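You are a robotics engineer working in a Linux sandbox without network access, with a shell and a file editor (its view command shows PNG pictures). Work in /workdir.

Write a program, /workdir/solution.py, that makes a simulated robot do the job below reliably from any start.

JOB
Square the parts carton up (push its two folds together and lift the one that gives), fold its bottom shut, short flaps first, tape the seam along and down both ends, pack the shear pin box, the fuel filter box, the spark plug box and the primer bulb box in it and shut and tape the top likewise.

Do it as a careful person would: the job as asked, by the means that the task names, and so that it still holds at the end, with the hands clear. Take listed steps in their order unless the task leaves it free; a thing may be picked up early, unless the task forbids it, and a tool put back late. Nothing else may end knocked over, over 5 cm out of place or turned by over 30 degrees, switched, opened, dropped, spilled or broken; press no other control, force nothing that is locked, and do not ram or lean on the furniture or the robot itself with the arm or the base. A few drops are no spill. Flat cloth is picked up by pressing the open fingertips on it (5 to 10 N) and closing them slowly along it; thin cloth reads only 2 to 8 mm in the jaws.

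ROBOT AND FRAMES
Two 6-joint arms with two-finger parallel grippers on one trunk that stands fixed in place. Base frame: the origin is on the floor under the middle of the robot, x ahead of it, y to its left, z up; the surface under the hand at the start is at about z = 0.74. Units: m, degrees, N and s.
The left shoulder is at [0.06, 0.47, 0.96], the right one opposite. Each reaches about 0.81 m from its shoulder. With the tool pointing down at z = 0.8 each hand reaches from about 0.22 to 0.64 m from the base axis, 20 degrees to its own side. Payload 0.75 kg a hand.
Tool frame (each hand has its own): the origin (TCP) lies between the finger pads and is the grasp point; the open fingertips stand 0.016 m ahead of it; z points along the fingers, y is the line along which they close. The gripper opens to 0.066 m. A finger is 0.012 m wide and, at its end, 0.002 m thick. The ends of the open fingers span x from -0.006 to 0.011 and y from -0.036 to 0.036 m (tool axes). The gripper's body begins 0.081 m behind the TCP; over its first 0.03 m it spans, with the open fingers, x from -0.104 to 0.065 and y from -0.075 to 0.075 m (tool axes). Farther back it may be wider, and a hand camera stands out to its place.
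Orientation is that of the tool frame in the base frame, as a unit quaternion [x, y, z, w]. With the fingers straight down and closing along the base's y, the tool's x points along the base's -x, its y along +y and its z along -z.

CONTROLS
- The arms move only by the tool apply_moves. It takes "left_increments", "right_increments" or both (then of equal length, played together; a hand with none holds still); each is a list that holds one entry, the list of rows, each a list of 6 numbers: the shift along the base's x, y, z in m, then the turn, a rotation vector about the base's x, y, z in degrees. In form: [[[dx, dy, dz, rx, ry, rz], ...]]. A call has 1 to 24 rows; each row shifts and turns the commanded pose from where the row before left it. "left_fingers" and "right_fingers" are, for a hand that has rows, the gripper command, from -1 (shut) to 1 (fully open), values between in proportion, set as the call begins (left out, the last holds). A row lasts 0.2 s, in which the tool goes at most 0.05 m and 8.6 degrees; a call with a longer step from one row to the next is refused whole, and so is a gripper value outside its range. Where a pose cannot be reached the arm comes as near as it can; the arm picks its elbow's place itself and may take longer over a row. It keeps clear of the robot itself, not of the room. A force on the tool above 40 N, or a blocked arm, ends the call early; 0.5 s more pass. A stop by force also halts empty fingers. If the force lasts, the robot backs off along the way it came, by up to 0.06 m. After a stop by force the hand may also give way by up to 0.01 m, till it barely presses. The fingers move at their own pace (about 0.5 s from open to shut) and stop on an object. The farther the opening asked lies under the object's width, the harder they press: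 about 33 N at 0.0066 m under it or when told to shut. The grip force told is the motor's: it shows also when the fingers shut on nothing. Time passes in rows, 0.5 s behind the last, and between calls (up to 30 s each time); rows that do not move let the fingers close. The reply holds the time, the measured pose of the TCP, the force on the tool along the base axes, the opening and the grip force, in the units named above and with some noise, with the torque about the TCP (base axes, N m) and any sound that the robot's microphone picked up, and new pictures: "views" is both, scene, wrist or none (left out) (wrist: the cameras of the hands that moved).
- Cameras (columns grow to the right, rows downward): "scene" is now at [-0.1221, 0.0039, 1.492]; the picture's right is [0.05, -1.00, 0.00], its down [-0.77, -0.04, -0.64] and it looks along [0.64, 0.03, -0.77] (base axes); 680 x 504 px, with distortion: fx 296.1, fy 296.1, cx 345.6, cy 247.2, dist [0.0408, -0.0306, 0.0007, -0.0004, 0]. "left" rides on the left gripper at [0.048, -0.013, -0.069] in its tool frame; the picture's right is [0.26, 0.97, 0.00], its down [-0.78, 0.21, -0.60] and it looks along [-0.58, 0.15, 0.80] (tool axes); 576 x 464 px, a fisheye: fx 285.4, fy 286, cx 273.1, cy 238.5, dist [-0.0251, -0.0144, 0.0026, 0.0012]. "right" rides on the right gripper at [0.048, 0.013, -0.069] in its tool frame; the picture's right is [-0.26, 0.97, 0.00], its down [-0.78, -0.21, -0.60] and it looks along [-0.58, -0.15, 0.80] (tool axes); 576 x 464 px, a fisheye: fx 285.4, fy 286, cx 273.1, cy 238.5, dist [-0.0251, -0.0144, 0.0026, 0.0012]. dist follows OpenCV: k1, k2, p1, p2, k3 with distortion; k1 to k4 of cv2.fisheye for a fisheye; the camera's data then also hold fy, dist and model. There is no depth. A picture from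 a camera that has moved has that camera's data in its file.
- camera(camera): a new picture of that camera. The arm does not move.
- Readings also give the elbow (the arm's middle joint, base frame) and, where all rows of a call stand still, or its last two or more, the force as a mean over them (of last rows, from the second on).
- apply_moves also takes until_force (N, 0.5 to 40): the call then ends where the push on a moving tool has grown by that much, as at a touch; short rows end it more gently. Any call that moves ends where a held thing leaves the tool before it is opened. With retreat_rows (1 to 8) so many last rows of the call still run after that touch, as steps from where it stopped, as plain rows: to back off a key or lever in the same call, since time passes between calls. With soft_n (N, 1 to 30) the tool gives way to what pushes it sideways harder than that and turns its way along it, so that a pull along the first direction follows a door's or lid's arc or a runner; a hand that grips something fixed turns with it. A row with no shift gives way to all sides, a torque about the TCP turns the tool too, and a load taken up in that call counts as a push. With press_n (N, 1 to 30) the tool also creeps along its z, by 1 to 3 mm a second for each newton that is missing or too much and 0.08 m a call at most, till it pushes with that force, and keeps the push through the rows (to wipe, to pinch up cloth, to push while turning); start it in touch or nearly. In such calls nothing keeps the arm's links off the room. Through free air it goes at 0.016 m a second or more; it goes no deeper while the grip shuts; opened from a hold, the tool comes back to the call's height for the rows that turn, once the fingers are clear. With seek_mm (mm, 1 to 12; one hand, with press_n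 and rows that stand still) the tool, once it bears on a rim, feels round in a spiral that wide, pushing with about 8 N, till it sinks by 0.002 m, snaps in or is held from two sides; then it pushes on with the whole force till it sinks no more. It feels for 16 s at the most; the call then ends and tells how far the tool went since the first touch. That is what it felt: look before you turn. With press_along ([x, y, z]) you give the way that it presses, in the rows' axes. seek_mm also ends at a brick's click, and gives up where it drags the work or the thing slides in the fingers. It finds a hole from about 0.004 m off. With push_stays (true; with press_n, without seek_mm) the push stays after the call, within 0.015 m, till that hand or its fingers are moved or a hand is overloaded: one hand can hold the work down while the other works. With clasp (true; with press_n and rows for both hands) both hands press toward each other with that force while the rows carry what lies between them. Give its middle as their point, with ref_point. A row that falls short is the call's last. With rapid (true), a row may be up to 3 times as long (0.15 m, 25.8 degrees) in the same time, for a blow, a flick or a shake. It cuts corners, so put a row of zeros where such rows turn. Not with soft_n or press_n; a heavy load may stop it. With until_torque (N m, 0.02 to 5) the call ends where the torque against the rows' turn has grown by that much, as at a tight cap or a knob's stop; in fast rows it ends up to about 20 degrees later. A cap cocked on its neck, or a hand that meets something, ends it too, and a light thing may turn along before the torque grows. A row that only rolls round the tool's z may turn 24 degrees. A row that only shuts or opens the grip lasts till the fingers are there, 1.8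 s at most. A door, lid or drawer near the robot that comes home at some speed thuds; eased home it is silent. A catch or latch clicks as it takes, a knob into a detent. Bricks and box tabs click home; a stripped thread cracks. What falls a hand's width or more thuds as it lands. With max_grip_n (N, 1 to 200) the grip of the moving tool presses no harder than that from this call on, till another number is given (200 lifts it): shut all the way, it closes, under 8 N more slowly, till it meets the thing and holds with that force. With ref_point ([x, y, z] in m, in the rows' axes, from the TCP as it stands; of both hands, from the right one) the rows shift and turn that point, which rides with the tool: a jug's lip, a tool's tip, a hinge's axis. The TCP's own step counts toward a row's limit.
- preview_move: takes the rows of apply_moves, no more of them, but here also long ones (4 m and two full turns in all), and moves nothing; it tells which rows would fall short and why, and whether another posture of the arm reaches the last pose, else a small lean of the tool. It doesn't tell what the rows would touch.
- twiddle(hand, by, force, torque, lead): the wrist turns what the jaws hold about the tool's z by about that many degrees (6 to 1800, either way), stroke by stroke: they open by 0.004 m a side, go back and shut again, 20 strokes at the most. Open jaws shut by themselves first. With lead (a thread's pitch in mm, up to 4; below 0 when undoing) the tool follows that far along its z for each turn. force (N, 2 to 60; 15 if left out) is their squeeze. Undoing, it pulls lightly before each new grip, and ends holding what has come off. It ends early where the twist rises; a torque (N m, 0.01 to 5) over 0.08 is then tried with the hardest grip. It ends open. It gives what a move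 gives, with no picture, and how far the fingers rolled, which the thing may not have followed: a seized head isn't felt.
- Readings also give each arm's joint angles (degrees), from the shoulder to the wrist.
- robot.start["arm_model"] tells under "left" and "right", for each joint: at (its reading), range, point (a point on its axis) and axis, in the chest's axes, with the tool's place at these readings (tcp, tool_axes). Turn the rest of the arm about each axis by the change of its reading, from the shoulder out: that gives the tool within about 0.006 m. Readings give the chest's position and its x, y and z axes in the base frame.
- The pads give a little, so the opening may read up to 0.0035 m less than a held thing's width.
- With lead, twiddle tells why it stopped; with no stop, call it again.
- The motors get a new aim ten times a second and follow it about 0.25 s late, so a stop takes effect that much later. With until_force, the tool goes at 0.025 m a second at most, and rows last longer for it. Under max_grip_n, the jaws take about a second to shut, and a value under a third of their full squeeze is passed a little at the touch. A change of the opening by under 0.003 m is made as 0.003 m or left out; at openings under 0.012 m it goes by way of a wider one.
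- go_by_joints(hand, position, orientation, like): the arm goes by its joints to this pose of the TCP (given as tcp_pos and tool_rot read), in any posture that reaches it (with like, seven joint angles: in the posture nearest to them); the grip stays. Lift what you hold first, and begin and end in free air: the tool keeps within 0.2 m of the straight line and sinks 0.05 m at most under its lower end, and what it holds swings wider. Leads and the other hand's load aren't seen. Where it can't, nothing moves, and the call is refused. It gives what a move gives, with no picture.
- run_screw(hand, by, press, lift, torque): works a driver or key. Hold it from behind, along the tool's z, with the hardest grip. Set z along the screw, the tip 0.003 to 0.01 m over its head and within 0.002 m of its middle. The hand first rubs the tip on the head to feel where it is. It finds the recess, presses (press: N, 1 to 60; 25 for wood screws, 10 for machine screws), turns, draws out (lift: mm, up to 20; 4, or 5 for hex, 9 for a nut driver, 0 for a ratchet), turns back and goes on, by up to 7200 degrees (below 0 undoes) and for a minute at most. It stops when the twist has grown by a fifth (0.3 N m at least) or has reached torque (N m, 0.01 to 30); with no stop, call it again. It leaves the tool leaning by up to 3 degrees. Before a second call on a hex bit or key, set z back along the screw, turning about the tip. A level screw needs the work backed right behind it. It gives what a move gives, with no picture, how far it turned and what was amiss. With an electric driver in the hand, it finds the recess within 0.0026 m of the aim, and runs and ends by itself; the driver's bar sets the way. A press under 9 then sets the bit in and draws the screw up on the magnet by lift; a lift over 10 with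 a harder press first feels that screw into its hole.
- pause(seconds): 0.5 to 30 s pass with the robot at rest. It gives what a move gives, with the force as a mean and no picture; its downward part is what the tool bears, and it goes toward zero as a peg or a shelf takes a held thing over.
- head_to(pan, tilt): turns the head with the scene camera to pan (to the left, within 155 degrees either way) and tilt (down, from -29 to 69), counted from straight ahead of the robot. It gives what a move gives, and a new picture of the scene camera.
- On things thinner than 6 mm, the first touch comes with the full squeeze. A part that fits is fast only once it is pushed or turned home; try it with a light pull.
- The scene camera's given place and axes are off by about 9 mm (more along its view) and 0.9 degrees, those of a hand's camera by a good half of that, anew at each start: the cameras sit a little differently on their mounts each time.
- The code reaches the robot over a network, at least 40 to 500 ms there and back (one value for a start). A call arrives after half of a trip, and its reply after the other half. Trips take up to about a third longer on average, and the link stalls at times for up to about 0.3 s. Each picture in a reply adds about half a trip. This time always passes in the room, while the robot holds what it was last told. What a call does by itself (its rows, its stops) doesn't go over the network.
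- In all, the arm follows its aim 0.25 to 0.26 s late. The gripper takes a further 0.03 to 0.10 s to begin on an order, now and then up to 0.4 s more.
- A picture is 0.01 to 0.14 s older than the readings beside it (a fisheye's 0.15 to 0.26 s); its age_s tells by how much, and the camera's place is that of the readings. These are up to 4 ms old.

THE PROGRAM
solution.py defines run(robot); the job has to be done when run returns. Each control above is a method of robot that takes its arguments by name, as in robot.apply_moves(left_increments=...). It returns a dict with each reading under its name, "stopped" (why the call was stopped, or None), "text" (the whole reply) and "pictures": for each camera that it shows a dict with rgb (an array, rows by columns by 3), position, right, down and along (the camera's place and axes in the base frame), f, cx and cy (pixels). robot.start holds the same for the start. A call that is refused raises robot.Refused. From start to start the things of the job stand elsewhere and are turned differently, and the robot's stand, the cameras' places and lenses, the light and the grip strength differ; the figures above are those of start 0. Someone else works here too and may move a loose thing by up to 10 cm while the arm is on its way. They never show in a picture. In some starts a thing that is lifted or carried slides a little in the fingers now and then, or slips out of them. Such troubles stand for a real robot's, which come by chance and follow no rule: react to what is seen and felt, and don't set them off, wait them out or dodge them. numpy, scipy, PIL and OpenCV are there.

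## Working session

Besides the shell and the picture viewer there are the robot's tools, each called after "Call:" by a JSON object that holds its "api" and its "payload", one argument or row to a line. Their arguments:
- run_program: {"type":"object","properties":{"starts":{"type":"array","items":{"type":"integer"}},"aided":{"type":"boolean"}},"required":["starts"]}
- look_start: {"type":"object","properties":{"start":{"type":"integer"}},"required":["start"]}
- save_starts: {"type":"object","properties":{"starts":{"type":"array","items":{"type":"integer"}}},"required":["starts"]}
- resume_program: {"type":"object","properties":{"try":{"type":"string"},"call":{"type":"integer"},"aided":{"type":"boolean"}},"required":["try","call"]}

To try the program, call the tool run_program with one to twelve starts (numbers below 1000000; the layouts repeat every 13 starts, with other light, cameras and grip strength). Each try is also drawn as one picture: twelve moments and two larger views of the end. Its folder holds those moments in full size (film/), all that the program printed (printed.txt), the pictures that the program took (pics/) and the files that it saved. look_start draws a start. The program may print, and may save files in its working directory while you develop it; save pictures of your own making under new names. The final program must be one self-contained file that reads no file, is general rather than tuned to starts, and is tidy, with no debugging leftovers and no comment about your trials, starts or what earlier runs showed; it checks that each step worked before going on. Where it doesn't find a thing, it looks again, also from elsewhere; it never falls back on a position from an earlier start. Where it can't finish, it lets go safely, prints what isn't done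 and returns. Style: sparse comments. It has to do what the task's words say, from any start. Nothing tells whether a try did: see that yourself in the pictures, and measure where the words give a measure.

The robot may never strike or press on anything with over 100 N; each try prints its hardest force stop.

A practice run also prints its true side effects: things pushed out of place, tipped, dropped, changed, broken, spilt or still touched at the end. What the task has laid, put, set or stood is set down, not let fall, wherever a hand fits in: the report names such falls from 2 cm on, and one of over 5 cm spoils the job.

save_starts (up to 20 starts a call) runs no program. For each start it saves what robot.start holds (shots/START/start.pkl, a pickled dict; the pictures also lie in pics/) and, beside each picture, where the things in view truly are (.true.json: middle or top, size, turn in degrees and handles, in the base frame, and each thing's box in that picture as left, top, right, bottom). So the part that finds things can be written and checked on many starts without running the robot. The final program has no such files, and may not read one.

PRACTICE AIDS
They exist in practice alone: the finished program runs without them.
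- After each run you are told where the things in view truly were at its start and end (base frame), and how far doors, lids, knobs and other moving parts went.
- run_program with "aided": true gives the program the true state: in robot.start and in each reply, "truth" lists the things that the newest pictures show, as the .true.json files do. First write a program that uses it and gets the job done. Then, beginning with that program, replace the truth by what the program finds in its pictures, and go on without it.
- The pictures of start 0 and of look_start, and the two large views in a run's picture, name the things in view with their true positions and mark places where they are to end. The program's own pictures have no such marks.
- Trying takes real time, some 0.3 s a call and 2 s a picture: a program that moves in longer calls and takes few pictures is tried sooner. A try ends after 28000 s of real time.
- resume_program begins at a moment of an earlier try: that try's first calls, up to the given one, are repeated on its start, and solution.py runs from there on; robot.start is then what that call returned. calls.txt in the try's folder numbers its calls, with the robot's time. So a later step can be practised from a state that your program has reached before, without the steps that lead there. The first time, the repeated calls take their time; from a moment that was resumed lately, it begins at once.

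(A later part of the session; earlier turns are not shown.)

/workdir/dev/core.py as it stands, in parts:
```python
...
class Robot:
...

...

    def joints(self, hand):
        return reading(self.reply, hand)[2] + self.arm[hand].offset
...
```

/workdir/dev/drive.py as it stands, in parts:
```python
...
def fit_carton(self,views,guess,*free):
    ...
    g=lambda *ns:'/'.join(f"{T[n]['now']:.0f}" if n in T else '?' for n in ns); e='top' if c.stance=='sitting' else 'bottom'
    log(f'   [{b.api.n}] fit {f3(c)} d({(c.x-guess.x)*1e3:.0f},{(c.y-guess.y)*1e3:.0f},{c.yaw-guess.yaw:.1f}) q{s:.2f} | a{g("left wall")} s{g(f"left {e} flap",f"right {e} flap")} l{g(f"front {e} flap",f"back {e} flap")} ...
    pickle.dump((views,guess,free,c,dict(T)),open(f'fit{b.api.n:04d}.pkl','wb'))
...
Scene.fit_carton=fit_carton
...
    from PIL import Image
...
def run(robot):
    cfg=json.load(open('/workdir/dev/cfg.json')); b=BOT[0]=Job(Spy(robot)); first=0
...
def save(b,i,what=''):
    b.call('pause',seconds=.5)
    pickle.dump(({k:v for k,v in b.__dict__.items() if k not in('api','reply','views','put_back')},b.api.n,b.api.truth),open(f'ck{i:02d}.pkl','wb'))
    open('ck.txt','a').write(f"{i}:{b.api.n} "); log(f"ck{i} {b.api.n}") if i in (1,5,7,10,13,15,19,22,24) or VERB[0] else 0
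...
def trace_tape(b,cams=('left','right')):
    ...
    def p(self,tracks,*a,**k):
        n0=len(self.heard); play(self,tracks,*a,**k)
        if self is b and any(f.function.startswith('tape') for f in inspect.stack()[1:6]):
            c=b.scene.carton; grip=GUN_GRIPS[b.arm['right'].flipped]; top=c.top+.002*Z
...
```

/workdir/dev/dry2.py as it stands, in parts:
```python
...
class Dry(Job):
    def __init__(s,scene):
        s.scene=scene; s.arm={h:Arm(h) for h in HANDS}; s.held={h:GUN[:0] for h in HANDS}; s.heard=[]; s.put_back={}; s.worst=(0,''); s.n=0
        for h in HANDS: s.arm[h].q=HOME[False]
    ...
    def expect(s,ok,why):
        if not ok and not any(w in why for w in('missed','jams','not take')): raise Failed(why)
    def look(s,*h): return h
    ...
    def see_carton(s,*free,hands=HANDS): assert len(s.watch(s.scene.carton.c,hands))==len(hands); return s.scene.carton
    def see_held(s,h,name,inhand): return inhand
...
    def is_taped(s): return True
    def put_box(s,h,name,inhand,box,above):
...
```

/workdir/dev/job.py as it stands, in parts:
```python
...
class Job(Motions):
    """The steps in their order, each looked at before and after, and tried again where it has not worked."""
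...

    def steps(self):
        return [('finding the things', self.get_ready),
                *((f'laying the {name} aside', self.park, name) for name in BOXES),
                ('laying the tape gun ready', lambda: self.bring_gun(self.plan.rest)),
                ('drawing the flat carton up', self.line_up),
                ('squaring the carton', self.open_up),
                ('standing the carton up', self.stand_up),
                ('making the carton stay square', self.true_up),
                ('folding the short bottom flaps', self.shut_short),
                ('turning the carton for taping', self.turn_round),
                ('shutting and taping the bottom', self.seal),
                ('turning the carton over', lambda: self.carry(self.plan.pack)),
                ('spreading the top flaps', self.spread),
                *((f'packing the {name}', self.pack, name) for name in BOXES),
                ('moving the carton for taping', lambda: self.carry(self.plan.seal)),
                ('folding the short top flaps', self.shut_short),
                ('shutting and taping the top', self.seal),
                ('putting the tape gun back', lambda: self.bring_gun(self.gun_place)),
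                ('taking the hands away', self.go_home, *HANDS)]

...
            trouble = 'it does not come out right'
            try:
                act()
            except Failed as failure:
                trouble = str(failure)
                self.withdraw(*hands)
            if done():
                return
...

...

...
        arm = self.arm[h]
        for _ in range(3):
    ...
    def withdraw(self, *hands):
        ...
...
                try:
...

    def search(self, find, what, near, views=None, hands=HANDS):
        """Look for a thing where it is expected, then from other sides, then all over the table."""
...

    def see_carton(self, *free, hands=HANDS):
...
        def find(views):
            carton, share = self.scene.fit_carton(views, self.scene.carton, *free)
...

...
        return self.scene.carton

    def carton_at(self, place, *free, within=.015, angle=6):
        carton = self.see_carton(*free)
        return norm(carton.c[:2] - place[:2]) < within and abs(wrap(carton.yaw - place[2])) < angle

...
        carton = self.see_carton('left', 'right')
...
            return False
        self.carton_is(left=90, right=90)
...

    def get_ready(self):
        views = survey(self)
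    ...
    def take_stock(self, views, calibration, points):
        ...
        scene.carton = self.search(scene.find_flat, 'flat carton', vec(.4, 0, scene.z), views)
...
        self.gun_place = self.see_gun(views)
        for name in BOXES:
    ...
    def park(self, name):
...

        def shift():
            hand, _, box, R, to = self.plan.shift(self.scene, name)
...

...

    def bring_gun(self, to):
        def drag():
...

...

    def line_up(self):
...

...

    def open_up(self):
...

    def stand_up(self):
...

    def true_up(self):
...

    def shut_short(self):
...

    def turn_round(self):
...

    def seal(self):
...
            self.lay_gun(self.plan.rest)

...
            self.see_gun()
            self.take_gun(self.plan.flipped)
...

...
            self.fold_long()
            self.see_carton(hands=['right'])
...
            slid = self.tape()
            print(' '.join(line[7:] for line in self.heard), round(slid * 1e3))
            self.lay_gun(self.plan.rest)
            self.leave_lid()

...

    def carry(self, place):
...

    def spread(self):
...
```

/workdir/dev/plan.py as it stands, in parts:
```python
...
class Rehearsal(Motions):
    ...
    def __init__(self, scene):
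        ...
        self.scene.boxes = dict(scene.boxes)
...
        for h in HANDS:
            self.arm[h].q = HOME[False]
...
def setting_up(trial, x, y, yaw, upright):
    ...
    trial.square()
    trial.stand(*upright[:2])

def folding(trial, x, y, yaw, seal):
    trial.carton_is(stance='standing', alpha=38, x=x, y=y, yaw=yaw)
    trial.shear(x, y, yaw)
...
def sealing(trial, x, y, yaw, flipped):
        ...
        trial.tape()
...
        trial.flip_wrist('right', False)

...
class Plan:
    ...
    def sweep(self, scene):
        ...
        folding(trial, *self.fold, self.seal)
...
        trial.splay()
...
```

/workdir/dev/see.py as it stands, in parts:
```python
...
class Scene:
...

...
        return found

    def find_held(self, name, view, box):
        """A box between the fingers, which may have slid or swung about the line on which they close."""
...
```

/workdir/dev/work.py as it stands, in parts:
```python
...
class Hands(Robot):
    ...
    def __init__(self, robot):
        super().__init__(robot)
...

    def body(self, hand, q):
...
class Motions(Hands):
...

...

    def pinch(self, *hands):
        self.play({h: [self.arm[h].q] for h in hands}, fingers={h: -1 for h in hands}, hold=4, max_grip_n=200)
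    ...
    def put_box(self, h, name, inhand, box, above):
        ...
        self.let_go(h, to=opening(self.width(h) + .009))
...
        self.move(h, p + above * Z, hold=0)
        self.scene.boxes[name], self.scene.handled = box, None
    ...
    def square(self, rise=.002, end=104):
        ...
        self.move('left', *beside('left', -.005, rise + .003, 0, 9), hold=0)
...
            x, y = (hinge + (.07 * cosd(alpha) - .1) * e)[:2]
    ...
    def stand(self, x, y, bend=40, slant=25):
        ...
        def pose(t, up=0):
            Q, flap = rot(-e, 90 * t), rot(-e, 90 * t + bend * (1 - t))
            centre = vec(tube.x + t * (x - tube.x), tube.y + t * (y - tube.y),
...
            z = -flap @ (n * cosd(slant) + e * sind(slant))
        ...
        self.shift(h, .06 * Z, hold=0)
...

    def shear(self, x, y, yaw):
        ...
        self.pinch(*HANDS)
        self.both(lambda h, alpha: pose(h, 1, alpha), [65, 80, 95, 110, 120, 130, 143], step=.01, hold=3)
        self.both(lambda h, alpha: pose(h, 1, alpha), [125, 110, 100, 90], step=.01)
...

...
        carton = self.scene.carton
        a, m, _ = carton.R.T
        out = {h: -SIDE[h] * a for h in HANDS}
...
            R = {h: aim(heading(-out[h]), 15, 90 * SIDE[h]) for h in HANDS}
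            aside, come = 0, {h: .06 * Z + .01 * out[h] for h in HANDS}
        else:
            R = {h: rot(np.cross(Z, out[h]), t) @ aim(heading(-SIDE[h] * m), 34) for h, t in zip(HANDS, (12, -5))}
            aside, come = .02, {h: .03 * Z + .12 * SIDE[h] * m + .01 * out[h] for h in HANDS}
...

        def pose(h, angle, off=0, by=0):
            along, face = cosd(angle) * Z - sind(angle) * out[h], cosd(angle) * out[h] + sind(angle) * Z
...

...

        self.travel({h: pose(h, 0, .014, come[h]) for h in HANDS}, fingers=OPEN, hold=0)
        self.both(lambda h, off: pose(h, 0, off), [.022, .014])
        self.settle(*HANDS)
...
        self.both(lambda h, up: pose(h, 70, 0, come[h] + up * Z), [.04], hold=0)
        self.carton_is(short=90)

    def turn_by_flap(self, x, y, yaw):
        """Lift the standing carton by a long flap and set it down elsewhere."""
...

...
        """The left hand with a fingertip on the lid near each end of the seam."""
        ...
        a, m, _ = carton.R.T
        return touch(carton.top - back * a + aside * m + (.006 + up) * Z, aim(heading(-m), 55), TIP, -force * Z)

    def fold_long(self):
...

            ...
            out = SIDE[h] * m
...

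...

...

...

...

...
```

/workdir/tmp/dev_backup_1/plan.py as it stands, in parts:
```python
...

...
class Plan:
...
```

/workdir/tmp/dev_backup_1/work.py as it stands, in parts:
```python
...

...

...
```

Call:
{"api": "run_program", "payload": {
  "starts": [0,1,2],
  "aided": true
}}

```text
start 0: the program ran to its end; ended at 552 s after 300 calls; force stops 0; side effects: parcel back bottom is still touched; parcel front bottom is still touched; picture: runs/062_start0/film.png
truly, at the start (base frame, m): shear pin box middle [0.334, -0.263, 0.752], turned -90.0 degrees; parts carton inside top [0.304, 0.028, 0.813], turned -89.0 degrees; fuel filter box middle [0.548, 0.179, 0.758], turned 134.0 degrees; spark plug box middle [0.325, 0.206, 0.753], turned 172.0 degrees; primer bulb box middle [0.612, -0.16, 0.756], turned -104.0 degrees; parts carton back wall middle [0.348, -0.111, 0.751], turned to 178.0 degrees (shut 90.0, open 0.0); parts carton back bottom flap middle [0.264, -0.112, 0.751], turned to 0.0 degrees (shut 90.0, open 0.0); parts carton back top flap middle [0.431, -0.11, 0.751], turned to 0.0 degrees (shut 90.0, open 0.0); parts carton left wall middle [0.346, 0.059, 0.748], turned to 2.0 degrees (shut 90.0, open 0.0); parts carton left bottom flap middle [0.266, 0.058, 0.748], turned to 0.0 degrees (shut 90.0, open 0.0); parts carton front bottom flap middle [0.262, 0.028, 0.742], turned to 0.0 degrees (shut 90.0, open 0.0); parts carton front top flap middle [0.43, 0.03, 0.742], turned to 0.0 degrees (shut 90.0, open 0.0); parts carton left top flap middle [0.426, 0.06, 0.748], turned to 0.0 degrees (shut 90.0, open 0.0); red tape gun middle [0.445, -0.406, 0.769], turned 10.0 degrees
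truly, at the end (base frame, m): parts carton middle [0.409, -0.065, 0.859], turned 177.0 degrees; shear pin box middle [0.304, -0.314, 0.752], turned -147.0 degrees; parts carton inside top [0.405, -0.136, 0.901], turned 177.0 degrees; fuel filter box middle [0.552, 0.255, 0.758], turned 157.0 degrees; spark plug box middle [0.314, 0.316, 0.753], turned -31.0 degrees; primer bulb box middle [0.389, -0.626, 0.756], turned 155.0 degrees; parts carton front bottom flap middle [0.408, -0.081, 0.939], turned to 27.3 degrees (shut 90.0, open 0.0); parts carton back bottom flap middle [0.397, -0.19, 0.938], turned to 30.3 degrees (shut 90.0, open 0.0); parts carton back wall middle [0.396, -0.208, 0.859], turned to 92.3 degrees (shut 90.0, open 0.0); parts carton left bottom flap middle [0.469, -0.139, 0.905], turned to 87.6 degrees (shut 90.0, open 0.0); parts carton right bottom flap middle [0.336, -0.134, 0.904], turned to 89.5 degrees (shut 90.0, open 0.0); parts carton left wall middle [0.504, -0.142, 0.859], turned to 87.8 degrees (shut 90.0, open 0.0); parts carton right wall middle [0.301, -0.131, 0.859], turned to 87.8 degrees (shut 90.0, open 0.0); parts carton front top flap middle [0.409, -0.065, 0.775], turned to 1.0 degrees (shut 90.0, open 0.0); parts carton back top flap middle [0.396, -0.208, 0.775], turned to 0.3 degrees (shut 90.0, open 0.0); parts carton left top flap middle [0.505, -0.142, 0.779], turned to -1.3 degrees (shut 90.0, open 0.0)
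truly, parts that move: parts carton back wall turns from 90 (shut) to 0 (open) degrees: 178 at the start, 45 to 178 on the way, 92.3 at the end; parts carton back bottom flap turns from 90 (shut) to 0 (open) degrees: 0 at the start, -8 to 30.3 on the way, 30.3 at the end; parts carton back top flap turns from 90 (shut) to 0 (open) degrees: 0 at the start, -0.3 to 0.3 on the way, 0.3 at the end; parts carton left wall turns from 90 (shut) to 0 (open) degrees: 2 at the start, 2 to 135 on the way, 87.8 at the end; parts carton left bottom flap turns from 90 (shut) to 0 (open) degrees: 0 at the start, 0 to 158.2 on the way, 87.6 at the end; parts carton front bottom flap turns from 90 (shut) to 0 (open) degrees: 0 at the start, 0 to 27.3 on the way, 27.3 at the end; parts carton front top flap turns from 90 (shut) to 0 (open) degrees: 0 at the start, 0 to 2.8 on the way, 1 at the end; parts carton left top flap turns from 90 (shut) to 0 (open) degrees: 0 at the start, -1.4 to 0 on the way, -1.3 at the end

start 1: the program ran to its end; ended at 708 s after 362 calls; force stops 1, the hardest at 40 N; side effects: parcel back top is still touched; parcel front top is still touched; picture: runs/062_start1/film.png
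truly, at the start (base frame, m): shear pin box middle [0.346, -0.28, 0.752], turned 173.0 degrees; parts carton inside top [0.376, 0.022, 0.813], turned -88.0 degrees; fuel filter box middle [0.414, 0.189, 0.758], turned -82.0 degrees; spark plug box middle [0.344, 0.232, 0.753], turned -99.0 degrees; primer bulb box middle [0.454, -0.253, 0.756], turned -66.0 degrees; parts carton back bottom flap middle [0.339, -0.119, 0.751], turned to 0.0 degrees (shut 90.0, open 0.0); parts carton back wall middle [0.423, -0.116, 0.751], turned to 178.0 degrees (shut 90.0, open 0.0); parts carton left bottom flap middle [0.337, 0.051, 0.748], turned to 0.0 degrees (shut 90.0, open 0.0); parts carton front bottom flap middle [0.335, 0.021, 0.742], turned to 0.0 degrees (shut 90.0, open 0.0); parts carton back top flap middle [0.507, -0.113, 0.751], turned to 0.0 degrees (shut 90.0, open 0.0); parts carton left wall middle [0.417, 0.054, 0.748], turned to 2.0 degrees (shut 90.0, open 0.0); parts carton left top flap middle [0.497, 0.057, 0.748], turned to 0.0 degrees (shut 90.0, open 0.0); parts carton front top flap middle [0.502, 0.027, 0.742], turned to 0.0 degrees (shut 90.0, open 0.0)
truly, at the end (base frame, m): parts carton middle [0.373, 0.068, 0.833], turned 1.0 degrees; shear pin box middle [0.43, -0.619, 0.752], turned 158.0 degrees; fuel filter box middle [0.5, 0.292, 0.758], turned -22.0 degrees; spark plug box middle [0.356, 0.341, 0.753], turned 156.0 degrees; primer bulb box middle [0.353, -0.7, 0.756], turned 142.0 degrees; parts carton back top flap middle [0.38, -0.086, 0.911], turned to -13.6 degrees (shut 90.0, open 0.0); parts carton front top flap middle [0.373, 0.072, 0.916], turned to -9.5 degrees (shut 90.0, open 0.0); parts carton back wall middle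 [0.38, -0.075, 0.828], turned to 91.3 degrees (shut 90.0, open 0.0); parts carton right top flap middle [0.478, -0.003, 0.91], turned to 1.0 degrees (shut 90.0, open 0.0); parts carton front bottom flap middle [0.374, 0.042, 0.763], turned to 54.2 degrees (shut 90.0, open 0.0); parts carton left top flap middle [0.274, -0.008, 0.91], turned to -1.3 degrees (shut 90.0, open 0.0); parts carton back bottom flap middle [0.379, -0.044, 0.761], turned to 55.1 degrees (shut 90.0, open 0.0); parts carton right wall middle [0.478, -0.001, 0.83], turned to 88.7 degrees (shut 90.0, open 0.0); parts carton left wall middle [0.275, -0.006, 0.83], turned to 88.7 degrees (shut 90.0, open 0.0); parts carton right bottom flap middle [0.443, -0.001, 0.785], turned to 88.0 degrees (shut 90.0, open 0.0); parts carton left bottom flap middle [0.31, -0.003, 0.785], turned to 88.2 degrees (shut 90.0, open 0.0)
truly, parts that move: parts carton back bottom flap turns from 90 (shut) to 0 (open) degrees: 0 at the start, -13.3 to 90.3 on the way, 55.1 at the end; parts carton back wall turns from 90 (shut) to 0 (open) degrees: 178 at the start, 45 to 178 on the way, 91.3 at the end; parts carton left bottom flap turns from 90 (shut) to 0 (open) degrees: 0 at the start, 0 to 165.3 on the way, 88.2 at the end; parts carton front bottom flap turns from 90 (shut) to 0 (open) degrees: 0 at the start, -0.6 to 90.5 on the way, 54.2 at the end; parts carton back top flap turns from 90 (shut) to 0 (open) degrees: 0 at the start, -13.7 to 12.6 on the way, -13.6 at the end; parts carton left wall turns from 90 (shut) to 0 (open) degrees: 2 at the start, 2 to 135 on the way, 88.7 at the end; parts carton left top flap turns from 90 (shut) to 0 (open) degrees: 0 at the start, -1.4 to 0 on the way, -1.3 at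 the end; parts carton front top flap turns from 90 (shut) to 0 (open) degrees: 0 at the start, -9.6 to 4.8 on the way, -9.5 at the end

start 2: the program ran to its end; ended at 437 s after 248 calls; force stops 0; side effects: parcel back bottom is still touched; parcel front bottom is still touched; picture: runs/062_start2/film.png
truly, at the start (base frame, m): shear pin box middle [0.355, -0.462, 0.752], turned -180.0 degrees; parts carton inside top [0.462, -0.174, 0.813], turned -104.0 degrees; fuel filter box middle [0.492, 0.124, 0.758], turned -10.0 degrees; spark plug box middle [0.495, -0.006, 0.753], turned -27.0 degrees; primer bulb box middle [0.494, -0.49, 0.756], turned 180.0 degrees; parts carton back wall middle [0.468, -0.32, 0.751], turned to 178.0 degrees (shut 90.0, open 0.0); parts carton back bottom flap middle [0.387, -0.3, 0.751], turned to 0.0 degrees (shut 90.0, open 0.0); parts carton back top flap middle [0.55, -0.341, 0.751], turned to 0.0 degrees (shut 90.0, open 0.0); parts carton front bottom flap middle [0.422, -0.164, 0.742], turned to 0.0 degrees (shut 90.0, open 0.0); parts carton left bottom flap middle [0.433, -0.136, 0.748], turned to 0.0 degrees (shut 90.0, open 0.0); parts carton left wall middle [0.51, -0.156, 0.748], turned to 2.0 degrees (shut 90.0, open 0.0); parts carton front top flap middle [0.584, -0.206, 0.742], turned to 0.0 degrees (shut 90.0, open 0.0); parts carton left top flap middle [0.588, -0.175, 0.748], turned to 0.0 degrees (shut 90.0, open 0.0); red tape gun middle [0.527, -0.642, 0.769], turned 14.0 degrees; leaflet middle [0.735, -0.143, 0.873], turned -100.0 degrees
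truly, at the end (base frame, m): parts carton middle [0.398, -0.06, 0.86], turned 179.0 degrees; shear pin box middle [0.355, -0.462, 0.752], turned -180.0 degrees; parts carton inside top [0.397, -0.132, 0.901], turned 179.0 degrees; fuel filter box middle [0.567, 0.247, 0.758], turned 156.0 degrees; spark plug box middle [0.484, 0.361, 0.753], turned -14.0 degrees; primer bulb box middle [0.494, -0.49, 0.756], turned 180.0 degrees; parts carton back bottom flap middle [0.396, -0.186, 0.938], turned to 30.7 degrees (shut 90.0, open 0.0); parts carton front bottom flap middle [0.397, -0.079, 0.938], turned to 31.1 degrees (shut 90.0, open 0.0); parts carton back wall middle [0.396, -0.204, 0.859], turned to 90.1 degrees (shut 90.0, open 0.0); parts carton left bottom flap middle [0.463, -0.133, 0.906], turned to 86.0 degrees (shut 90.0, open 0.0); parts carton right bottom flap middle [0.33, -0.132, 0.907], turned to 84.2 degrees (shut 90.0, open 0.0); parts carton left wall middle [0.499, -0.133, 0.859], turned to 89.9 degrees (shut 90.0, open 0.0); parts carton right wall middle [0.295, -0.131, 0.859], turned to 89.9 degrees (shut 90.0, open 0.0); parts carton front top flap middle [0.398, -0.06, 0.776], turned to 0.0 degrees (shut 90.0, open 0.0); parts carton back top flap middle [0.396, -0.203, 0.775], turned to 1.4 degrees (shut 90.0, open 0.0); parts carton left top flap middle [0.499, -0.133, 0.779], turned to -1.4 degrees (shut 90.0, open 0.0)
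truly, parts that move: parts carton back wall turns from 90 (shut) to 0 (open) degrees: 178 at the start, 45 to 178 on the way, 90.1 at the end; parts carton back bottom flap turns from 90 (shut) to 0 (open) degrees: 0 at the start, -12.3 to 30.7 on the way, 30.7 at the end; parts carton back top flap turns from 90 (shut) to 0 (open) degrees: 0 at the start, -0.3 to 1.4 on the way, 1.4 at the end; parts carton front bottom flap turns from 90 (shut) to 0 (open) degrees: 0 at the start, -1.5 to 31.1 on the way, 31.1 at the end; parts carton left bottom flap turns from 90 (shut) to 0 (open) degrees: 0 at the start, 0 to 158.1 on the way, 86 at the end; parts carton left wall turns from 90 (shut) to 0 (open) degrees: 2 at the start, 2 to 135 on the way, 89.9 at the end; parts carton front top flap turns from 90 (shut) to 0 (open) degrees: 0 at the start, 0 to 1.4 on the way, 0 at the end; parts carton left top flap turns from 90 (shut) to 0 (open) degrees: 0 at the start, -1.6 to 0 on the way, -1.4 at the end
```

```bash
cd /workdir; ./rep.sh
```

```text
== runs/062_start0
ck1 46
   flat (0.420,-0.030,-90) fold (0.390,0.000,-90) seal (0.398,-0.138,0)  pack (0.385,0.000,0) rrll rest [ 2 -6] {'platform': 1.0, 'table': 1.3}
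   > trying again: the fuel filter box has been moved
ck5 160
ck7 194
ck10 264
   [293] fit sta (410,-139,-3.8) a95 s72 l2 r-3 d(12,-1,-3.8) q0.95 | a87 s87/90 l0/-0
FAILED shutting and taping the bottom | a long flap jams | expect:156 < fold_long:380 < seal:195 < go:42 < run:21
[300] at l [424 -72 955] e[10  9  3] F[-4 13  0] w66 | r [ 411 -204  955] e[ 4 -7  1] F[ 0 -8  2] w66
== runs/062_start1
ck1 46
   flat (0.422,-0.044,-87) fold (0.390,0.000,-90) seal (0.398,-0.138,0)  pack (0.400,0.000,0) rrll rest [0 0] {'platform': 1.2, 'table': 1.7}
ck5 144
ck7 153
   [176] fit lyi (428,-23,-87.7) a44 s0 l0 r0 d(9,-6,-0.3) q0.97 | a43 s0/-0 l1/0
   [193] fit sta (414,8,-87.2) a37 s0 l0 r0 d(24,8,0.5) q0.96 | a35 s0/-0 l1/-4
ck10 223
   [265] fit sta (399,-152,3.4) a89 s75 l90 r90 d(-1,-13,4.5) q0.99 | a93 s91/90 l90/52
   [293] s-86 m1 z9 p-91 | s-79 m0 z10 p-92 w21.7 
   [298] s-128 m-4 z-16 p-149 | s-127 m0 z-11 p-150 w21.7 
   [301] s-118 m-5 z-14 p-150 | s-121 m0 z-11 p-150 w22.0 
   [304] s-114 m-5 z-11 p-151 | s-118 m0 z-11 p-150 w22.4 
   [307] s-112 m-6 z-13 p-150 | s-114 m0 z-11 p-150 w22.4 
   [310] s-111 m-6 z-13 p-150 | s-112 m0 z-11 p-150 w22.7 
   [313] s-108 m-5 z-40 p-150 | s-111 m-0 z-38 p-150 w22.7 
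   [316] s-108 m-5 z-65 p-150 | s-111 m-0 z-66 p-150 w23.1 
   [319] s-110 m-2 z-66 p-121 | s-111 m0 z-66 p-120 w23.4 
   [323] s-137 m-3 z28 p-114 | s-136 m0 z37 p-115 w23.4 
   >  -3
   [338] fit sta (426,-147,9.3) a89 s75 l59 r82 d(27,5,5.9) q0.97 | a91 s91/88 l53/46
ck13 339
   [354] fit sit (407,-5,3.6) a89 s5 l-23 r-16 d(7,-5,3.6) q0.87 | a87 s-1/1 l0/1
  !! call 361 stopped in row 11 (left hand): the force on the tool passed its limit at 40 N 
FAILED spreading the top flaps | stopped in row 11 (left hand): the force on the tool passed its limit at 40 N (the readings are from after the stop); the commanded pose 
[362] at l [379 104 895] e[0 0 0] F[-5  2 -3] w66 | r [ 393 -110  893] e[0 0 0] F[-6 -1 -1] w66
== runs/062_start2
ck1 46
   flat (0.420,-0.030,-90) fold (0.390,0.000,-90) seal (0.398,-0.138,0)  pack (0.385,0.000,0) rrll rest [0 0] {'leaflet': 0.9, 'platform': 1.2, 'table': 1.8}
   > trying again: the spark plug box has been moved
ck5 125
ck7 155
   [178] fit lyi (432,-17,-91.0) a44 s0 l0 r0 d(7,-9,-0.6) q0.98 | a43 s0/-0 l1/0
   [195] fit sta (412,7,-92.5) a37 s0 l0 r0 d(22,7,-1.5) q0.98 | a35 s0/-0 l1/-3
ck10 211
FAILED shutting and taping the bottom | a long flap jams | expect:156 < fold_long:380 < seal:195 < go:42 < run:21
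[248] at l [404 -65 954] e[10 10  6] F[-5 15  1] w66 | r [ 399 -202  954] e[  5 -11   4] F[  2 -11   2] w66
```

```bash
cd /workdir
cd dev; python3 - <<'EOF'
from ed import *
cut('work.py','    def fold_short(self','    def turn_by_flap','''    def fold_short(self, depth=.04, gap=.018):
        """Each hand folds a short flap in with one finger and nips it toward its wall, so that it springs back level."""
        carton = self.scene.carton
        a, m, _ = carton.R.T
        out = {h: -SIDE[h] * a for h in HANDS}
        if abs(a[1]) > .7:
            R = {h: aim(heading(-out[h]), 15, 90 * SIDE[h]) for h in HANDS}
            aside, come = 0, {h: .06 * Z + .01 * out[h] for h in HANDS}
        else:
            R = {h: rot(np.cross(Z, out[h]), t) @ aim(heading(-SIDE[h] * m), 34) for h, t in zip(HANDS, (12, -5))}
            aside, come = .02, {h: .03 * Z + .12 * SIDE[h] * m + .01 * out[h] for h in HANDS}
        hinge = {h: carton.top - .004 * Z + .1 * out[h] - SIDE[h] * aside * m for h in HANDS}
        inner = {h: -np.sign(R[h][:, 1] @ out[h]) * Y for h in HANDS}

        def pose(h, angle, off=0, by=0):
            along, face = cosd(angle) * Z - sind(angle) * out[h], cosd(angle) * out[h] + sind(angle) * Z
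            return touch(hinge[h] + .044 * along + (.004 + off) * face + by, R[h], TIP + .033 * inner[h],
                         -face * np.clip(angle / 45, 0, 2))

        def astride(h):
            return touch(hinge[h] - depth * Z + (.003 - gap) * out[h], R[h], TIP + gap / 2 * inner[h])

        self.travel({h: pose(h, 0, .014, come[h]) for h in HANDS}, fingers=OPEN, hold=0)
        self.both(lambda h, off: pose(h, 0, off), [.022, .014])
        self.settle(*HANDS)
        self.follow({h: [pose(h, t) for t in range(0, 121, 15)] + [astride(h)] for h in HANDS}, step=.008)
        self.settle(*HANDS, within=.002)
        self.let_go(*HANDS, to=opening(gap))
        self.let_go(*HANDS, to=1)
        self.both(pose, [120, 105, 90, 70], step=.008, hold=0)
        self.both(lambda h, up: pose(h, 70, 0, come[h] + up * Z), [.04], hold=0)
        self.carton_is(short=90)

''')
cut('work.py',"        def pose(h, angle, radius=.04, off=0):\n            out = SIDE[h] * m\n            along, face = cosd(angle) * Z - sind(angle) * out","    def gun_pose",'''        def pose(h, angle, radius=.04, off=0, force=0):
            out = SIDE[h] * m
            along, face = cosd(angle) * Z - sind(angle) * out, cosd(angle) * out + sind(angle) * Z
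            return touch(carton.top + .072 * out + radius * along + (.003 + off) * face, R[h], TIP, -force * face)

        self.travel({h: pose(h, 0, .09, .11) for h in HANDS}, fingers=OPEN, hold=0)
        self.both(lambda h, radius: pose(h, 0, radius, .08), [.022])
        self.settle(*HANDS)
        self.follow({h: [pose(h, 0, .03, .025)] + [pose(h, t) for t in (0, 15, 30, 45)] for h in HANDS}, step=.007)
        self.expect(all(norm(self.pose(h)[0] - self.goal(h)[0]) < .014 for h in HANDS), 'a long flap jams')
        self.follow({h: [pose(h, 60), pose(h, 75), pose(h, 90, .04, .004, 9)] for h in HANDS}, step=.006)
        self.carton_is(left=90, right=90)
        self.follow({'left': [self.on_lid(.03, 0, .01, 0), self.on_lid(.02, 0, .012)]}, step=.008)
        self.settle('left', within=.002)
        self.follow({'left': [self.on_lid(-.014, 0, .011), self.on_lid(-.014, 12)]}, step=.006)
        self.follow({'right': [pose('right', 90, .04, .03), pose('right', 0, .1, .1)]}, hold=0)

''')
sub('work.py',"def on_lid(self, aside, force=0, up=0):","def on_lid(self, aside, force=0, up=0, back=.04):")
sub('work.py',"carton.top - .04 * a + aside * m","carton.top - back * a + aside * m")
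sub('work.py',"self.follow({'right': [arc(a) for a in angles[angles >= 60]]}, step=.005)","self.follow({'right': [arc(a) for a in angles[angles >= 60]]}, step=.005, hold=15)")
sub('work.py',"for alpha in (end, 52):","for alpha in (end, 45):")
sub('plan.py',"stance='standing', alpha=50,","stance='standing', alpha=38,")
sub('plan.py',"trial.stand(*upright[:2])","trial.stand(*upright[:2])")
sub('work.py',"centre = vec(tube.x + t * (x - tube.x), tube.y + t * (y - tube.y),\n                         tube.table + up + .119 * sind(90 * t) + (tube.c[2] - tube.table) * cosd(90 * t))",
 "centre = vec(tube.x + t * (x - tube.x), tube.y + t * (y - tube.y),\n                         tube.table + up + .119 * sind(90 * t) + (tube.c[2] - tube.table) * cosd(90 * t)) + .02 * t * n")
sub('work.py',"self.carton_is(stance='standing', x=x, y=y)","self.carton_is(stance='standing', x=x, y=y, alpha=tube.alpha - 6)")
sub('work.py',"[80, 95, 110, 120, 130, 143]","[65, 80, 95, 110, 120, 130, 143]")
sub('work.py',"        roll((.05, r, -90, 0, -7))\n","        roll((.05, r, -90, 0, -7))\n        self.expect(self.has_heard('rip'), 'the tape does not take')\n")
sub('work.py',"        self.move('left', *self.on_lid(-.012, 15))\n","        self.heard = []\n        self.move('left', *self.on_lid(-.012, 15))\n")
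sub('core.py',"    def joints(self, hand):","    def has_heard(self, sound):\n        return any(sound in line for line in self.heard)\n\n    def joints(self, hand):")
sub('work.py',"    def clasp(self, x, y, yaw):\n        \"\"\"Carry the carton between the fingertips of both hands, turning it over if it stands on its flaps.\"\"\"\n        start, half = self.scene.carton, WIDE\n        flip = start.stance == 'standing'\n",
"    def clasp(self, x, y, yaw, flip=False):\n        \"\"\"Carry the carton between the fingertips of both hands, or turn it over on the way.\"\"\"\n        start, half = self.scene.carton, WIDE\n")
sub('work.py',"if flip else .055","if flip else start.c[2] - start.table + .005")
sub('plan.py',"trial.clasp(*self.pack)","trial.clasp(*self.pack, flip=True)")
# tape measurement
sub('see.py',"    def find_held(self",'''    def tape_on(self, views, start, along, normal, length):
        """For every 2 mm of a line on the carton, whether it is more orange than the card to its sides."""
        across = np.r_[-.056:-.04:.004, -.01:.011:.004, .044:.057:.004]
        points = start + np.arange(0, length, .002)[:, None, None] * along + across[:, None] * np.cross(along, normal)
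        middle, found = np.abs(across) < .02, np.zeros(len(points), bool)
        for view in views:
            if unit(view.p - start) @ normal > .1:
                rgb, clear = self.sample(view, points)
                orange = np.log(rgb + 8.) @ (2, -1, -1)
                card = np.median(orange[:, ~middle][clear[:, ~middle] > 0]) if clear[:, ~middle].any() else np.inf
                found |= ((orange > card + .17) & (clear > 0))[:, middle].mean(1) > .8
        return found

    def find_held(self''')
cut('job.py',"    def steps(self):","    def search(",'''    def steps(self):
        return [('finding the things', self.get_ready),
                *((f'laying the {name} aside', self.park, name) for name in BOXES),
                ('laying the tape gun ready', lambda: self.bring_gun(self.plan.rest)),
                ('drawing the flat carton up', self.line_up),
                ('squaring the carton', self.open_up),
                ('standing the carton up', self.stand_up),
                ('making the carton stay square', self.true_up),
                ('folding the short bottom flaps', self.shut_short),
                ('turning the carton for taping', self.turn_round),
                ('shutting and taping the bottom', self.seal),
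                ('turning the carton over', lambda: self.carry(self.plan.pack)),
                ('spreading the top flaps', self.spread),
                *((f'packing the {name}', self.pack, name) for name in BOXES),
                ('moving the carton for taping', lambda: self.carry(self.plan.seal)),
                ('folding the short top flaps', self.shut_short),
                ('shutting and taping the top', self.seal),
                ('putting the tape gun back', lambda: self.bring_gun(self.gun_place)),
                ('taking the hands away', self.go_home, *HANDS)]

    def persist(self, act, done, tries=3, hands=HANDS):
        for _ in range(tries):
            trouble = 'it does not come out right'
            try:
                act()
            except Failed as failure:
                trouble = str(failure)
                self.withdraw(*hands)
            if done():
                return
            print('not yet:', trouble)
        raise Failed(trouble)

    def ensure(self, done, act, tries=3):
        if not done():
            self.persist(act, done, tries)

    def rise(self, h):
        """Straight up out of whatever the hand is in; then the controller's aim is taken up anew."""
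        arm = self.arm[h]
        for _ in range(3):
            p, R = self.goal(h)
            up = p + np.clip(self.scene.z + .3 + .1 * (h == 'right' and self.scene.handled == 'tape gun') - p[2], .02, .2) * Z
            try:
                if margin(inverse(h, up, R, arm.q)) > 0:
                    self.move(h, up)
                else:
                    self.play(self.between({h: arm.q}, {h: arm.q - vec(0, 18, 0, 0, 0, 0)}))
                return self.anchor(h, arm.q)
            except Failed:
                pass

    def withdraw(self, *hands):
        """After a mishap: get clear, and put back what is still held."""
        self.call('pause', seconds=1.5)
        for h in hands[::-1]:
            arm, put_back = self.arm[h], self.put_back.pop(h, None)
            if put_back and self.width(h) > .012:
                try:
                    put_back()
                    continue
                except Failed:
                    pass
            self.held[h], arm.load = GUN[:0], Arm.load
            if self.reply[h + '_gripper_force'] > 2:
                self.let_go(h, to=opening(self.width(h) + .012))
            self.rise(h)
            self.flip_wrist(h, False)
        self.scene.handled = None

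    def pick_box(self, hand, name, box, R):
        inhand = self.take_box(hand, name, box, R)

        def put_back():
            self.rise(hand)
            self.lay_box(hand, name, inhand, self.scene.boxes[name])

        self.put_back[hand] = put_back
        return inhand

    def lay_box(self, hand, name, inhand, to):
        p, R = self.holding(inhand, to)
        self.travel({hand: (p + HOVER * Z, R)}, hold=0)
        self.put_box(hand, name, self.see_held(hand, name, inhand), to, .05)

''')
cut('job.py',"    def see_carton(self","    def get_ready",'''    def see_carton(self, *free, hands=HANDS):
        """The carton as it should be now, or else as it was when last seen."""
        def find(views):
            carton, share = self.scene.fit_carton(views, self.scene.carton, *free)
            for guess in (carton, self.last_seen):
                if share < .93:
                    carton, share = max((carton, share), self.scene.fit_carton(views, guess, *free), key=lambda f: f[1])
            self.views = views
            return carton if share > .88 else None

        self.scene.carton = self.last_seen = self.search(find, 'carton', self.scene.carton.c, None, hands)
        return self.scene.carton

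    def carton_at(self, place, *free, within=.015, angle=6):
        carton = self.see_carton(*free)
        return norm(carton.c[:2] - place[:2]) < within and abs(wrap(carton.yaw - place[2])) < angle

    def is_taped(self):
        carton = self.see_carton('left', 'right')
        if min(carton.left, carton.right) < 70:
            return False
        self.carton_is(left=90, right=90)
        a, lid, views, tabs = carton.R[:, 0], carton.top + .004 * Z, self.views, []
        for out in (a, -a):
            views = views + self.face(lid + LONG * out - .03 * Z, out)
            tabs.append(.008 + .002 * np.argmin(np.r_[self.scene.tape_on(views, lid + LONG * out - .008 * Z, -Z, out, .06), False]))
        seam = self.scene.tape_on(views, lid - .095 * a, a, Z, .19).mean()
        print('tape', round(seam, 2), np.round(tabs, 3))
        self.views = views
        return seam > .9 and min(tabs) > .025

''')
sub('job.py',"    plan = gun_place = None\n","    plan = gun_place = last_seen = None\n")
sub('job.py',"        scene.z = scene.carton.table\n","        scene.z, self.last_seen = scene.carton.table, scene.carton\n")
cut('job.py',"        def shift():","    def bring_gun",'''        def shift():
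            hand, _, box, R, to = self.plan.shift(self.scene, name)
            self.lay_box(hand, name, self.pick_box(hand, name, box, R), to)

        self.ensure(parked, shift, 5)

''')
sub('job.py',"self.until(lambda: self.see_gun().near(to, .018, 8), drag)","self.ensure(lambda: self.see_gun().near(to, .018, 8), drag)")
sub('job.py',"self.until(lambda: self.carton_at(self.plan.flat), stroke, 8)","self.ensure(lambda: self.carton_at(self.plan.flat), stroke, 8)")
cut('job.py',"    def open_up(self):","",'''    def open_up(self):
        self.persist(self.square, lambda: self.see_carton('alpha').alpha > 35)

    def stand_up(self):
        self.persist(lambda: self.stand(*self.plan.fold[:2]), lambda: self.see_carton('alpha').stance == 'standing')

    def true_up(self):
        self.persist(lambda: self.shear(*self.plan.fold), lambda: self.see_carton('alpha').alpha > 82)

    def shut_short(self):
        self.persist(self.fold_short, lambda: self.see_carton('short', 'left', 'right').short > 60)

    def turn_round(self):
        self.persist(lambda: self.turn_by_flap(*self.plan.seal), lambda: self.carton_at(self.plan.seal, 'left', 'right'))

    def seal(self):
        def lay_down():
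            self.rise('right')
            self.lay_gun(self.plan.rest)

        def take_gun():
            self.see_gun()
            self.take_gun(self.plan.flipped)
            self.put_back['right'] = lay_down

        def shut_and_tape():
            self.fold_long()
            self.see_carton(hands=['right'])
            self.persist(take_gun, lambda: len(self.held['right']), hands=['right'])
            slid = self.tape()
            print(' '.join(line[7:] for line in self.heard), round(slid * 1e3))
            self.lay_gun(self.plan.rest)
            self.leave_lid()

        self.persist(shut_and_tape, self.is_taped)

    def carry(self, place):
        self.persist(lambda: self.clasp(*place, flip=self.scene.carton.stance == 'standing'),
                     lambda: self.carton_at(place, 'left', 'right') and self.scene.carton.stance == 'sitting')

    def spread(self):
        self.persist(self.splay, lambda: max(self.see_carton('left', 'right').left, self.scene.carton.right) < -25)

    def pack(self, name):
        hand = self.plan.packer[name]

        def put_in():
            carton = self.scene.carton
            self.see_box(name)
            if not self.packing_grip(name, carton):
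                self.park(name)
            inhand = self.pick_box(*self.packing_grip(name, carton))
            to = slot(carton, hand, name, inhand.half)[0]
            p, R = self.holding(inhand, to)
            self.shift(hand, .04 * Z, hold=0)
            self.travel({hand: (p + .17 * Z, rot(R[:, 1], -20) @ R)})
            self.put_box(hand, name, self.see_held(hand, name, inhand), to, .1)

        def is_in():
            carton = self.see_carton('left', 'right')
            return carton.bounds().distance(self.scene.boxes[name].c) < 0

        self.persist(put_in, is_in)
        del self.scene.boxes[name]
''')
sub('work.py',"        self.held = {h: np.zeros((0, 4)) for h in HANDS}\n","        self.held, self.put_back = {h: GUN[:0] for h in HANDS}, {}\n")
sub('work.py',"        self.held[h] = GUN[:0]\n        self.move(h, p + above * Z, hold=0)","        self.holds_nothing(h)\n        self.move(h, p + above * Z, hold=0)")
sub('work.py',"        self.held[h] = GUN[:0]\n        self.shift(h, .07 * Z, hold=0)","        self.holds_nothing(h)\n        self.shift(h, .07 * Z, hold=0)")
sub('work.py',"    def pinch(self, *hands):","    def holds_nothing(self, hand):\n        self.held[hand], self.arm[hand].load = GUN[:0], Arm.load\n        self.put_back.pop(hand, None)\n\n    def pinch(self, *hands):")
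sub('job.py',"            arm, put_back = self.arm[h], self.put_back.pop(h, None)\n","            put_back = self.put_back.get(h)\n")
sub('job.py',"            self.held[h], arm.load = GUN[:0], Arm.load\n","            self.holds_nothing(h)\n")
sub('plan.py',"        trial.held['right'], trial.arm['right'].load = GUN[:0], Arm.load\n","        trial.holds_nothing('right')\n")
sub('plan.py',"        self.passed, self.strain = [], {}\n","        self.passed, self.strain, self.put_back = [], {}, {}\n")
sub('dry2.py',"s.heard=[];","s.heard=[]; s.put_back={};")
sub('dry2.py',"def taped(s)","def is_taped(s)")
sub('dry2.py',"('missed','jams')","('missed','jams','not take')")
sub('drive.py',"        if cfg.get('walls') and i==21: unfold.walls(b)\n","")
sub('drive.py',"def run(robot):",'''_it=Job.is_taped
def is_taped(self):
    from PIL import Image
    r=_it(self); c=self.scene.carton; pickle.dump((self.views,c,self.scene),open(f'walls{self.api.n}.pkl','wb'))
    Image.fromarray(unfold.unfold(self.views,c)).save(f'walls{self.api.n}.png'); return r
Job.is_taped=is_taped
_sh=Job.see_held
def see_held(self,h,name,inhand):
    look=self.look; got=[]
    self.look=lambda *a: got.extend(look(*a)) or got
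    try: return _sh(self,h,name,inhand)
    finally: del self.look; pickle.dump((got,name,inhand,self.scene),open(f'held{self.api.n}.pkl','wb'))
Job.see_held=see_held
def run(robot):''')
sub('drive.py',"if k not in('api','reply')}","if k not in('api','reply','views','put_back')}")
sub('drive.py',"if VERB[0] or s<.9 or","if VERB[0] or 'short' in free or s<.93 or")
sub('drive.py',"        play(self,tracks,*a,**k)\n","        play(self,tracks,*a,**k)\n") if 0 else 0
EOF
sed -i 's/^    def see_held(s,h,name,inhand): return inhand/    def see_held(s,h,name,inhand): return inhand\n    def call(s,*a,**k): pass/' dry2.py; NEW=1 python3 dry2.py 0; cat > cfg.json <<'EOF'
{"run":"062","step":10,"stop":13,"pre":"trace_tape(b,())","replan":"b.last_seen=b.scene.carton; b.see_carton('alpha'); VERB[0]=0","snap":0}
EOF
cat ../runs/062_start0/ck.txt
```

```text
layout 0
   flat (0.435,-0.030,-90) fold (0.390,0.000,-90) seal (0.398,-0.138,0)  pack (0.385,0.000,0) rrll rest [ 2 -6] {'platform': 1.1, 'table': 1.3}
      right shear pin box to [ 0.31 -0.3 ] 35
      left fuel filter box to [0.56 0.28] -21
      left spark plug box to [0.32 0.31] -31
      right primer bulb box to [ 0.39 -0.63] -26
      drag 0
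      slide ('left', 'right') [  0.44  -0.03 -90.  ]
    crowd making the carton stay square (np.float64(4.0), 'shear')
   >  4
   >  4
      drag 0
   68s 282 plays
1:46 2:71 3:111 4:135 5:160 6:178 7:194 8:218 9:235 10:264 11:278 12:294 
```

Call:
{"api": "resume_program", "payload": {
  "try": "062_start0",
  "call": 264,
  "aided": true
}}

```text
start 0: the program ran to its end; ended at 716 s after 127 calls; force stops 3, the hardest at 48 N; side effects: none; picture: runs/063_start0/film.png
truly, at the start (base frame, m): shear pin box middle [0.334, -0.263, 0.752], turned -90.0 degrees; parts carton inside top [0.304, 0.028, 0.813], turned -89.0 degrees; fuel filter box middle [0.548, 0.179, 0.758], turned 134.0 degrees; spark plug box middle [0.325, 0.206, 0.753], turned 172.0 degrees; primer bulb box middle [0.612, -0.16, 0.756], turned -104.0 degrees; parts carton back wall middle [0.348, -0.111, 0.751], turned to 178.0 degrees (shut 90.0, open 0.0); parts carton back bottom flap middle [0.264, -0.112, 0.751], turned to 0.0 degrees (shut 90.0, open 0.0); parts carton back top flap middle [0.431, -0.11, 0.751], turned to 0.0 degrees (shut 90.0, open 0.0); parts carton left wall middle [0.346, 0.059, 0.748], turned to 2.0 degrees (shut 90.0, open 0.0); parts carton left bottom flap middle [0.266, 0.058, 0.748], turned to 0.0 degrees (shut 90.0, open 0.0); parts carton front bottom flap middle [0.262, 0.028, 0.742], turned to 0.0 degrees (shut 90.0, open 0.0); parts carton front top flap middle [0.43, 0.03, 0.742], turned to 0.0 degrees (shut 90.0, open 0.0); parts carton left top flap middle [0.426, 0.06, 0.748], turned to 0.0 degrees (shut 90.0, open 0.0); red tape gun middle [0.445, -0.406, 0.769], turned 10.0 degrees
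truly, at the end (base frame, m): parts carton middle [0.447, -0.065, 0.859], turned -166.0 degrees; shear pin box middle [0.304, -0.314, 0.752], turned -147.0 degrees; parts carton inside top [0.464, -0.134, 0.901], turned -166.0 degrees; fuel filter box middle [0.552, 0.255, 0.758], turned 157.0 degrees; spark plug box middle [0.314, 0.316, 0.753], turned -31.0 degrees; primer bulb box middle [0.389, -0.626, 0.756], turned 155.0 degrees; parts carton front bottom flap middle [0.447, -0.065, 0.943], turned to 1.1 degrees (shut 90.0, open 0.0); parts carton left bottom flap middle [0.561, -0.111, 0.939], turned to -1.3 degrees (shut 90.0, open 0.0); parts carton right bottom flap middle [0.383, -0.155, 0.932], turned to 36.0 degrees (shut 90.0, open 0.0); parts carton back bottom flap middle [0.476, -0.204, 0.943], turned to 1.8 degrees (shut 90.0, open 0.0); parts carton left wall middle [0.561, -0.111, 0.859], turned to 87.7 degrees (shut 90.0, open 0.0); red tape gun middle [0.464, -0.464, 0.769], turned 11.0 degrees; parts carton right wall middle [0.363, -0.159, 0.859], turned to 87.7 degrees (shut 90.0, open 0.0); parts carton front top flap middle [0.447, -0.065, 0.775], turned to 1.4 degrees (shut 90.0, open 0.0); parts carton back wall middle [0.476, -0.205, 0.859], turned to 92.3 degrees (shut 90.0, open 0.0); parts carton left top flap middle [0.561, -0.111, 0.779], turned to -1.2 degrees (shut 90.0, open 0.0)
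truly, parts that move: parts carton back wall turns from 90 (shut) to 0 (open) degrees: 178 at the start, 45 to 178 on the way, 92.3 at the end; parts carton back bottom flap turns from 90 (shut) to 0 (open) degrees: 0 at the start, -8 to 11.5 on the way, 1.8 at the end; parts carton back top flap turns from 90 (shut) to 0 (open) degrees: 0 at the start, -0.5 to 12.9 on the way, 1.7 at the end; parts carton left wall turns from 90 (shut) to 0 (open) degrees: 2 at the start, 2 to 135 on the way, 87.7 at the end; parts carton left bottom flap turns from 90 (shut) to 0 (open) degrees: 0 at the start, -1.4 to 8.4 on the way, -1.3 at the end; parts carton front bottom flap turns from 90 (shut) to 0 (open) degrees: 0 at the start, -8.3 to 2.5 on the way, 1.1 at the end; parts carton front top flap turns from 90 (shut) to 0 (open) degrees: 0 at the start, -1.5 to 2.8 on the way, 1.4 at the end; parts carton left top flap turns from 90 (shut) to 0 (open) degrees: 0 at the start, -1.9 to 0 on the way, -1.2 at the end
```

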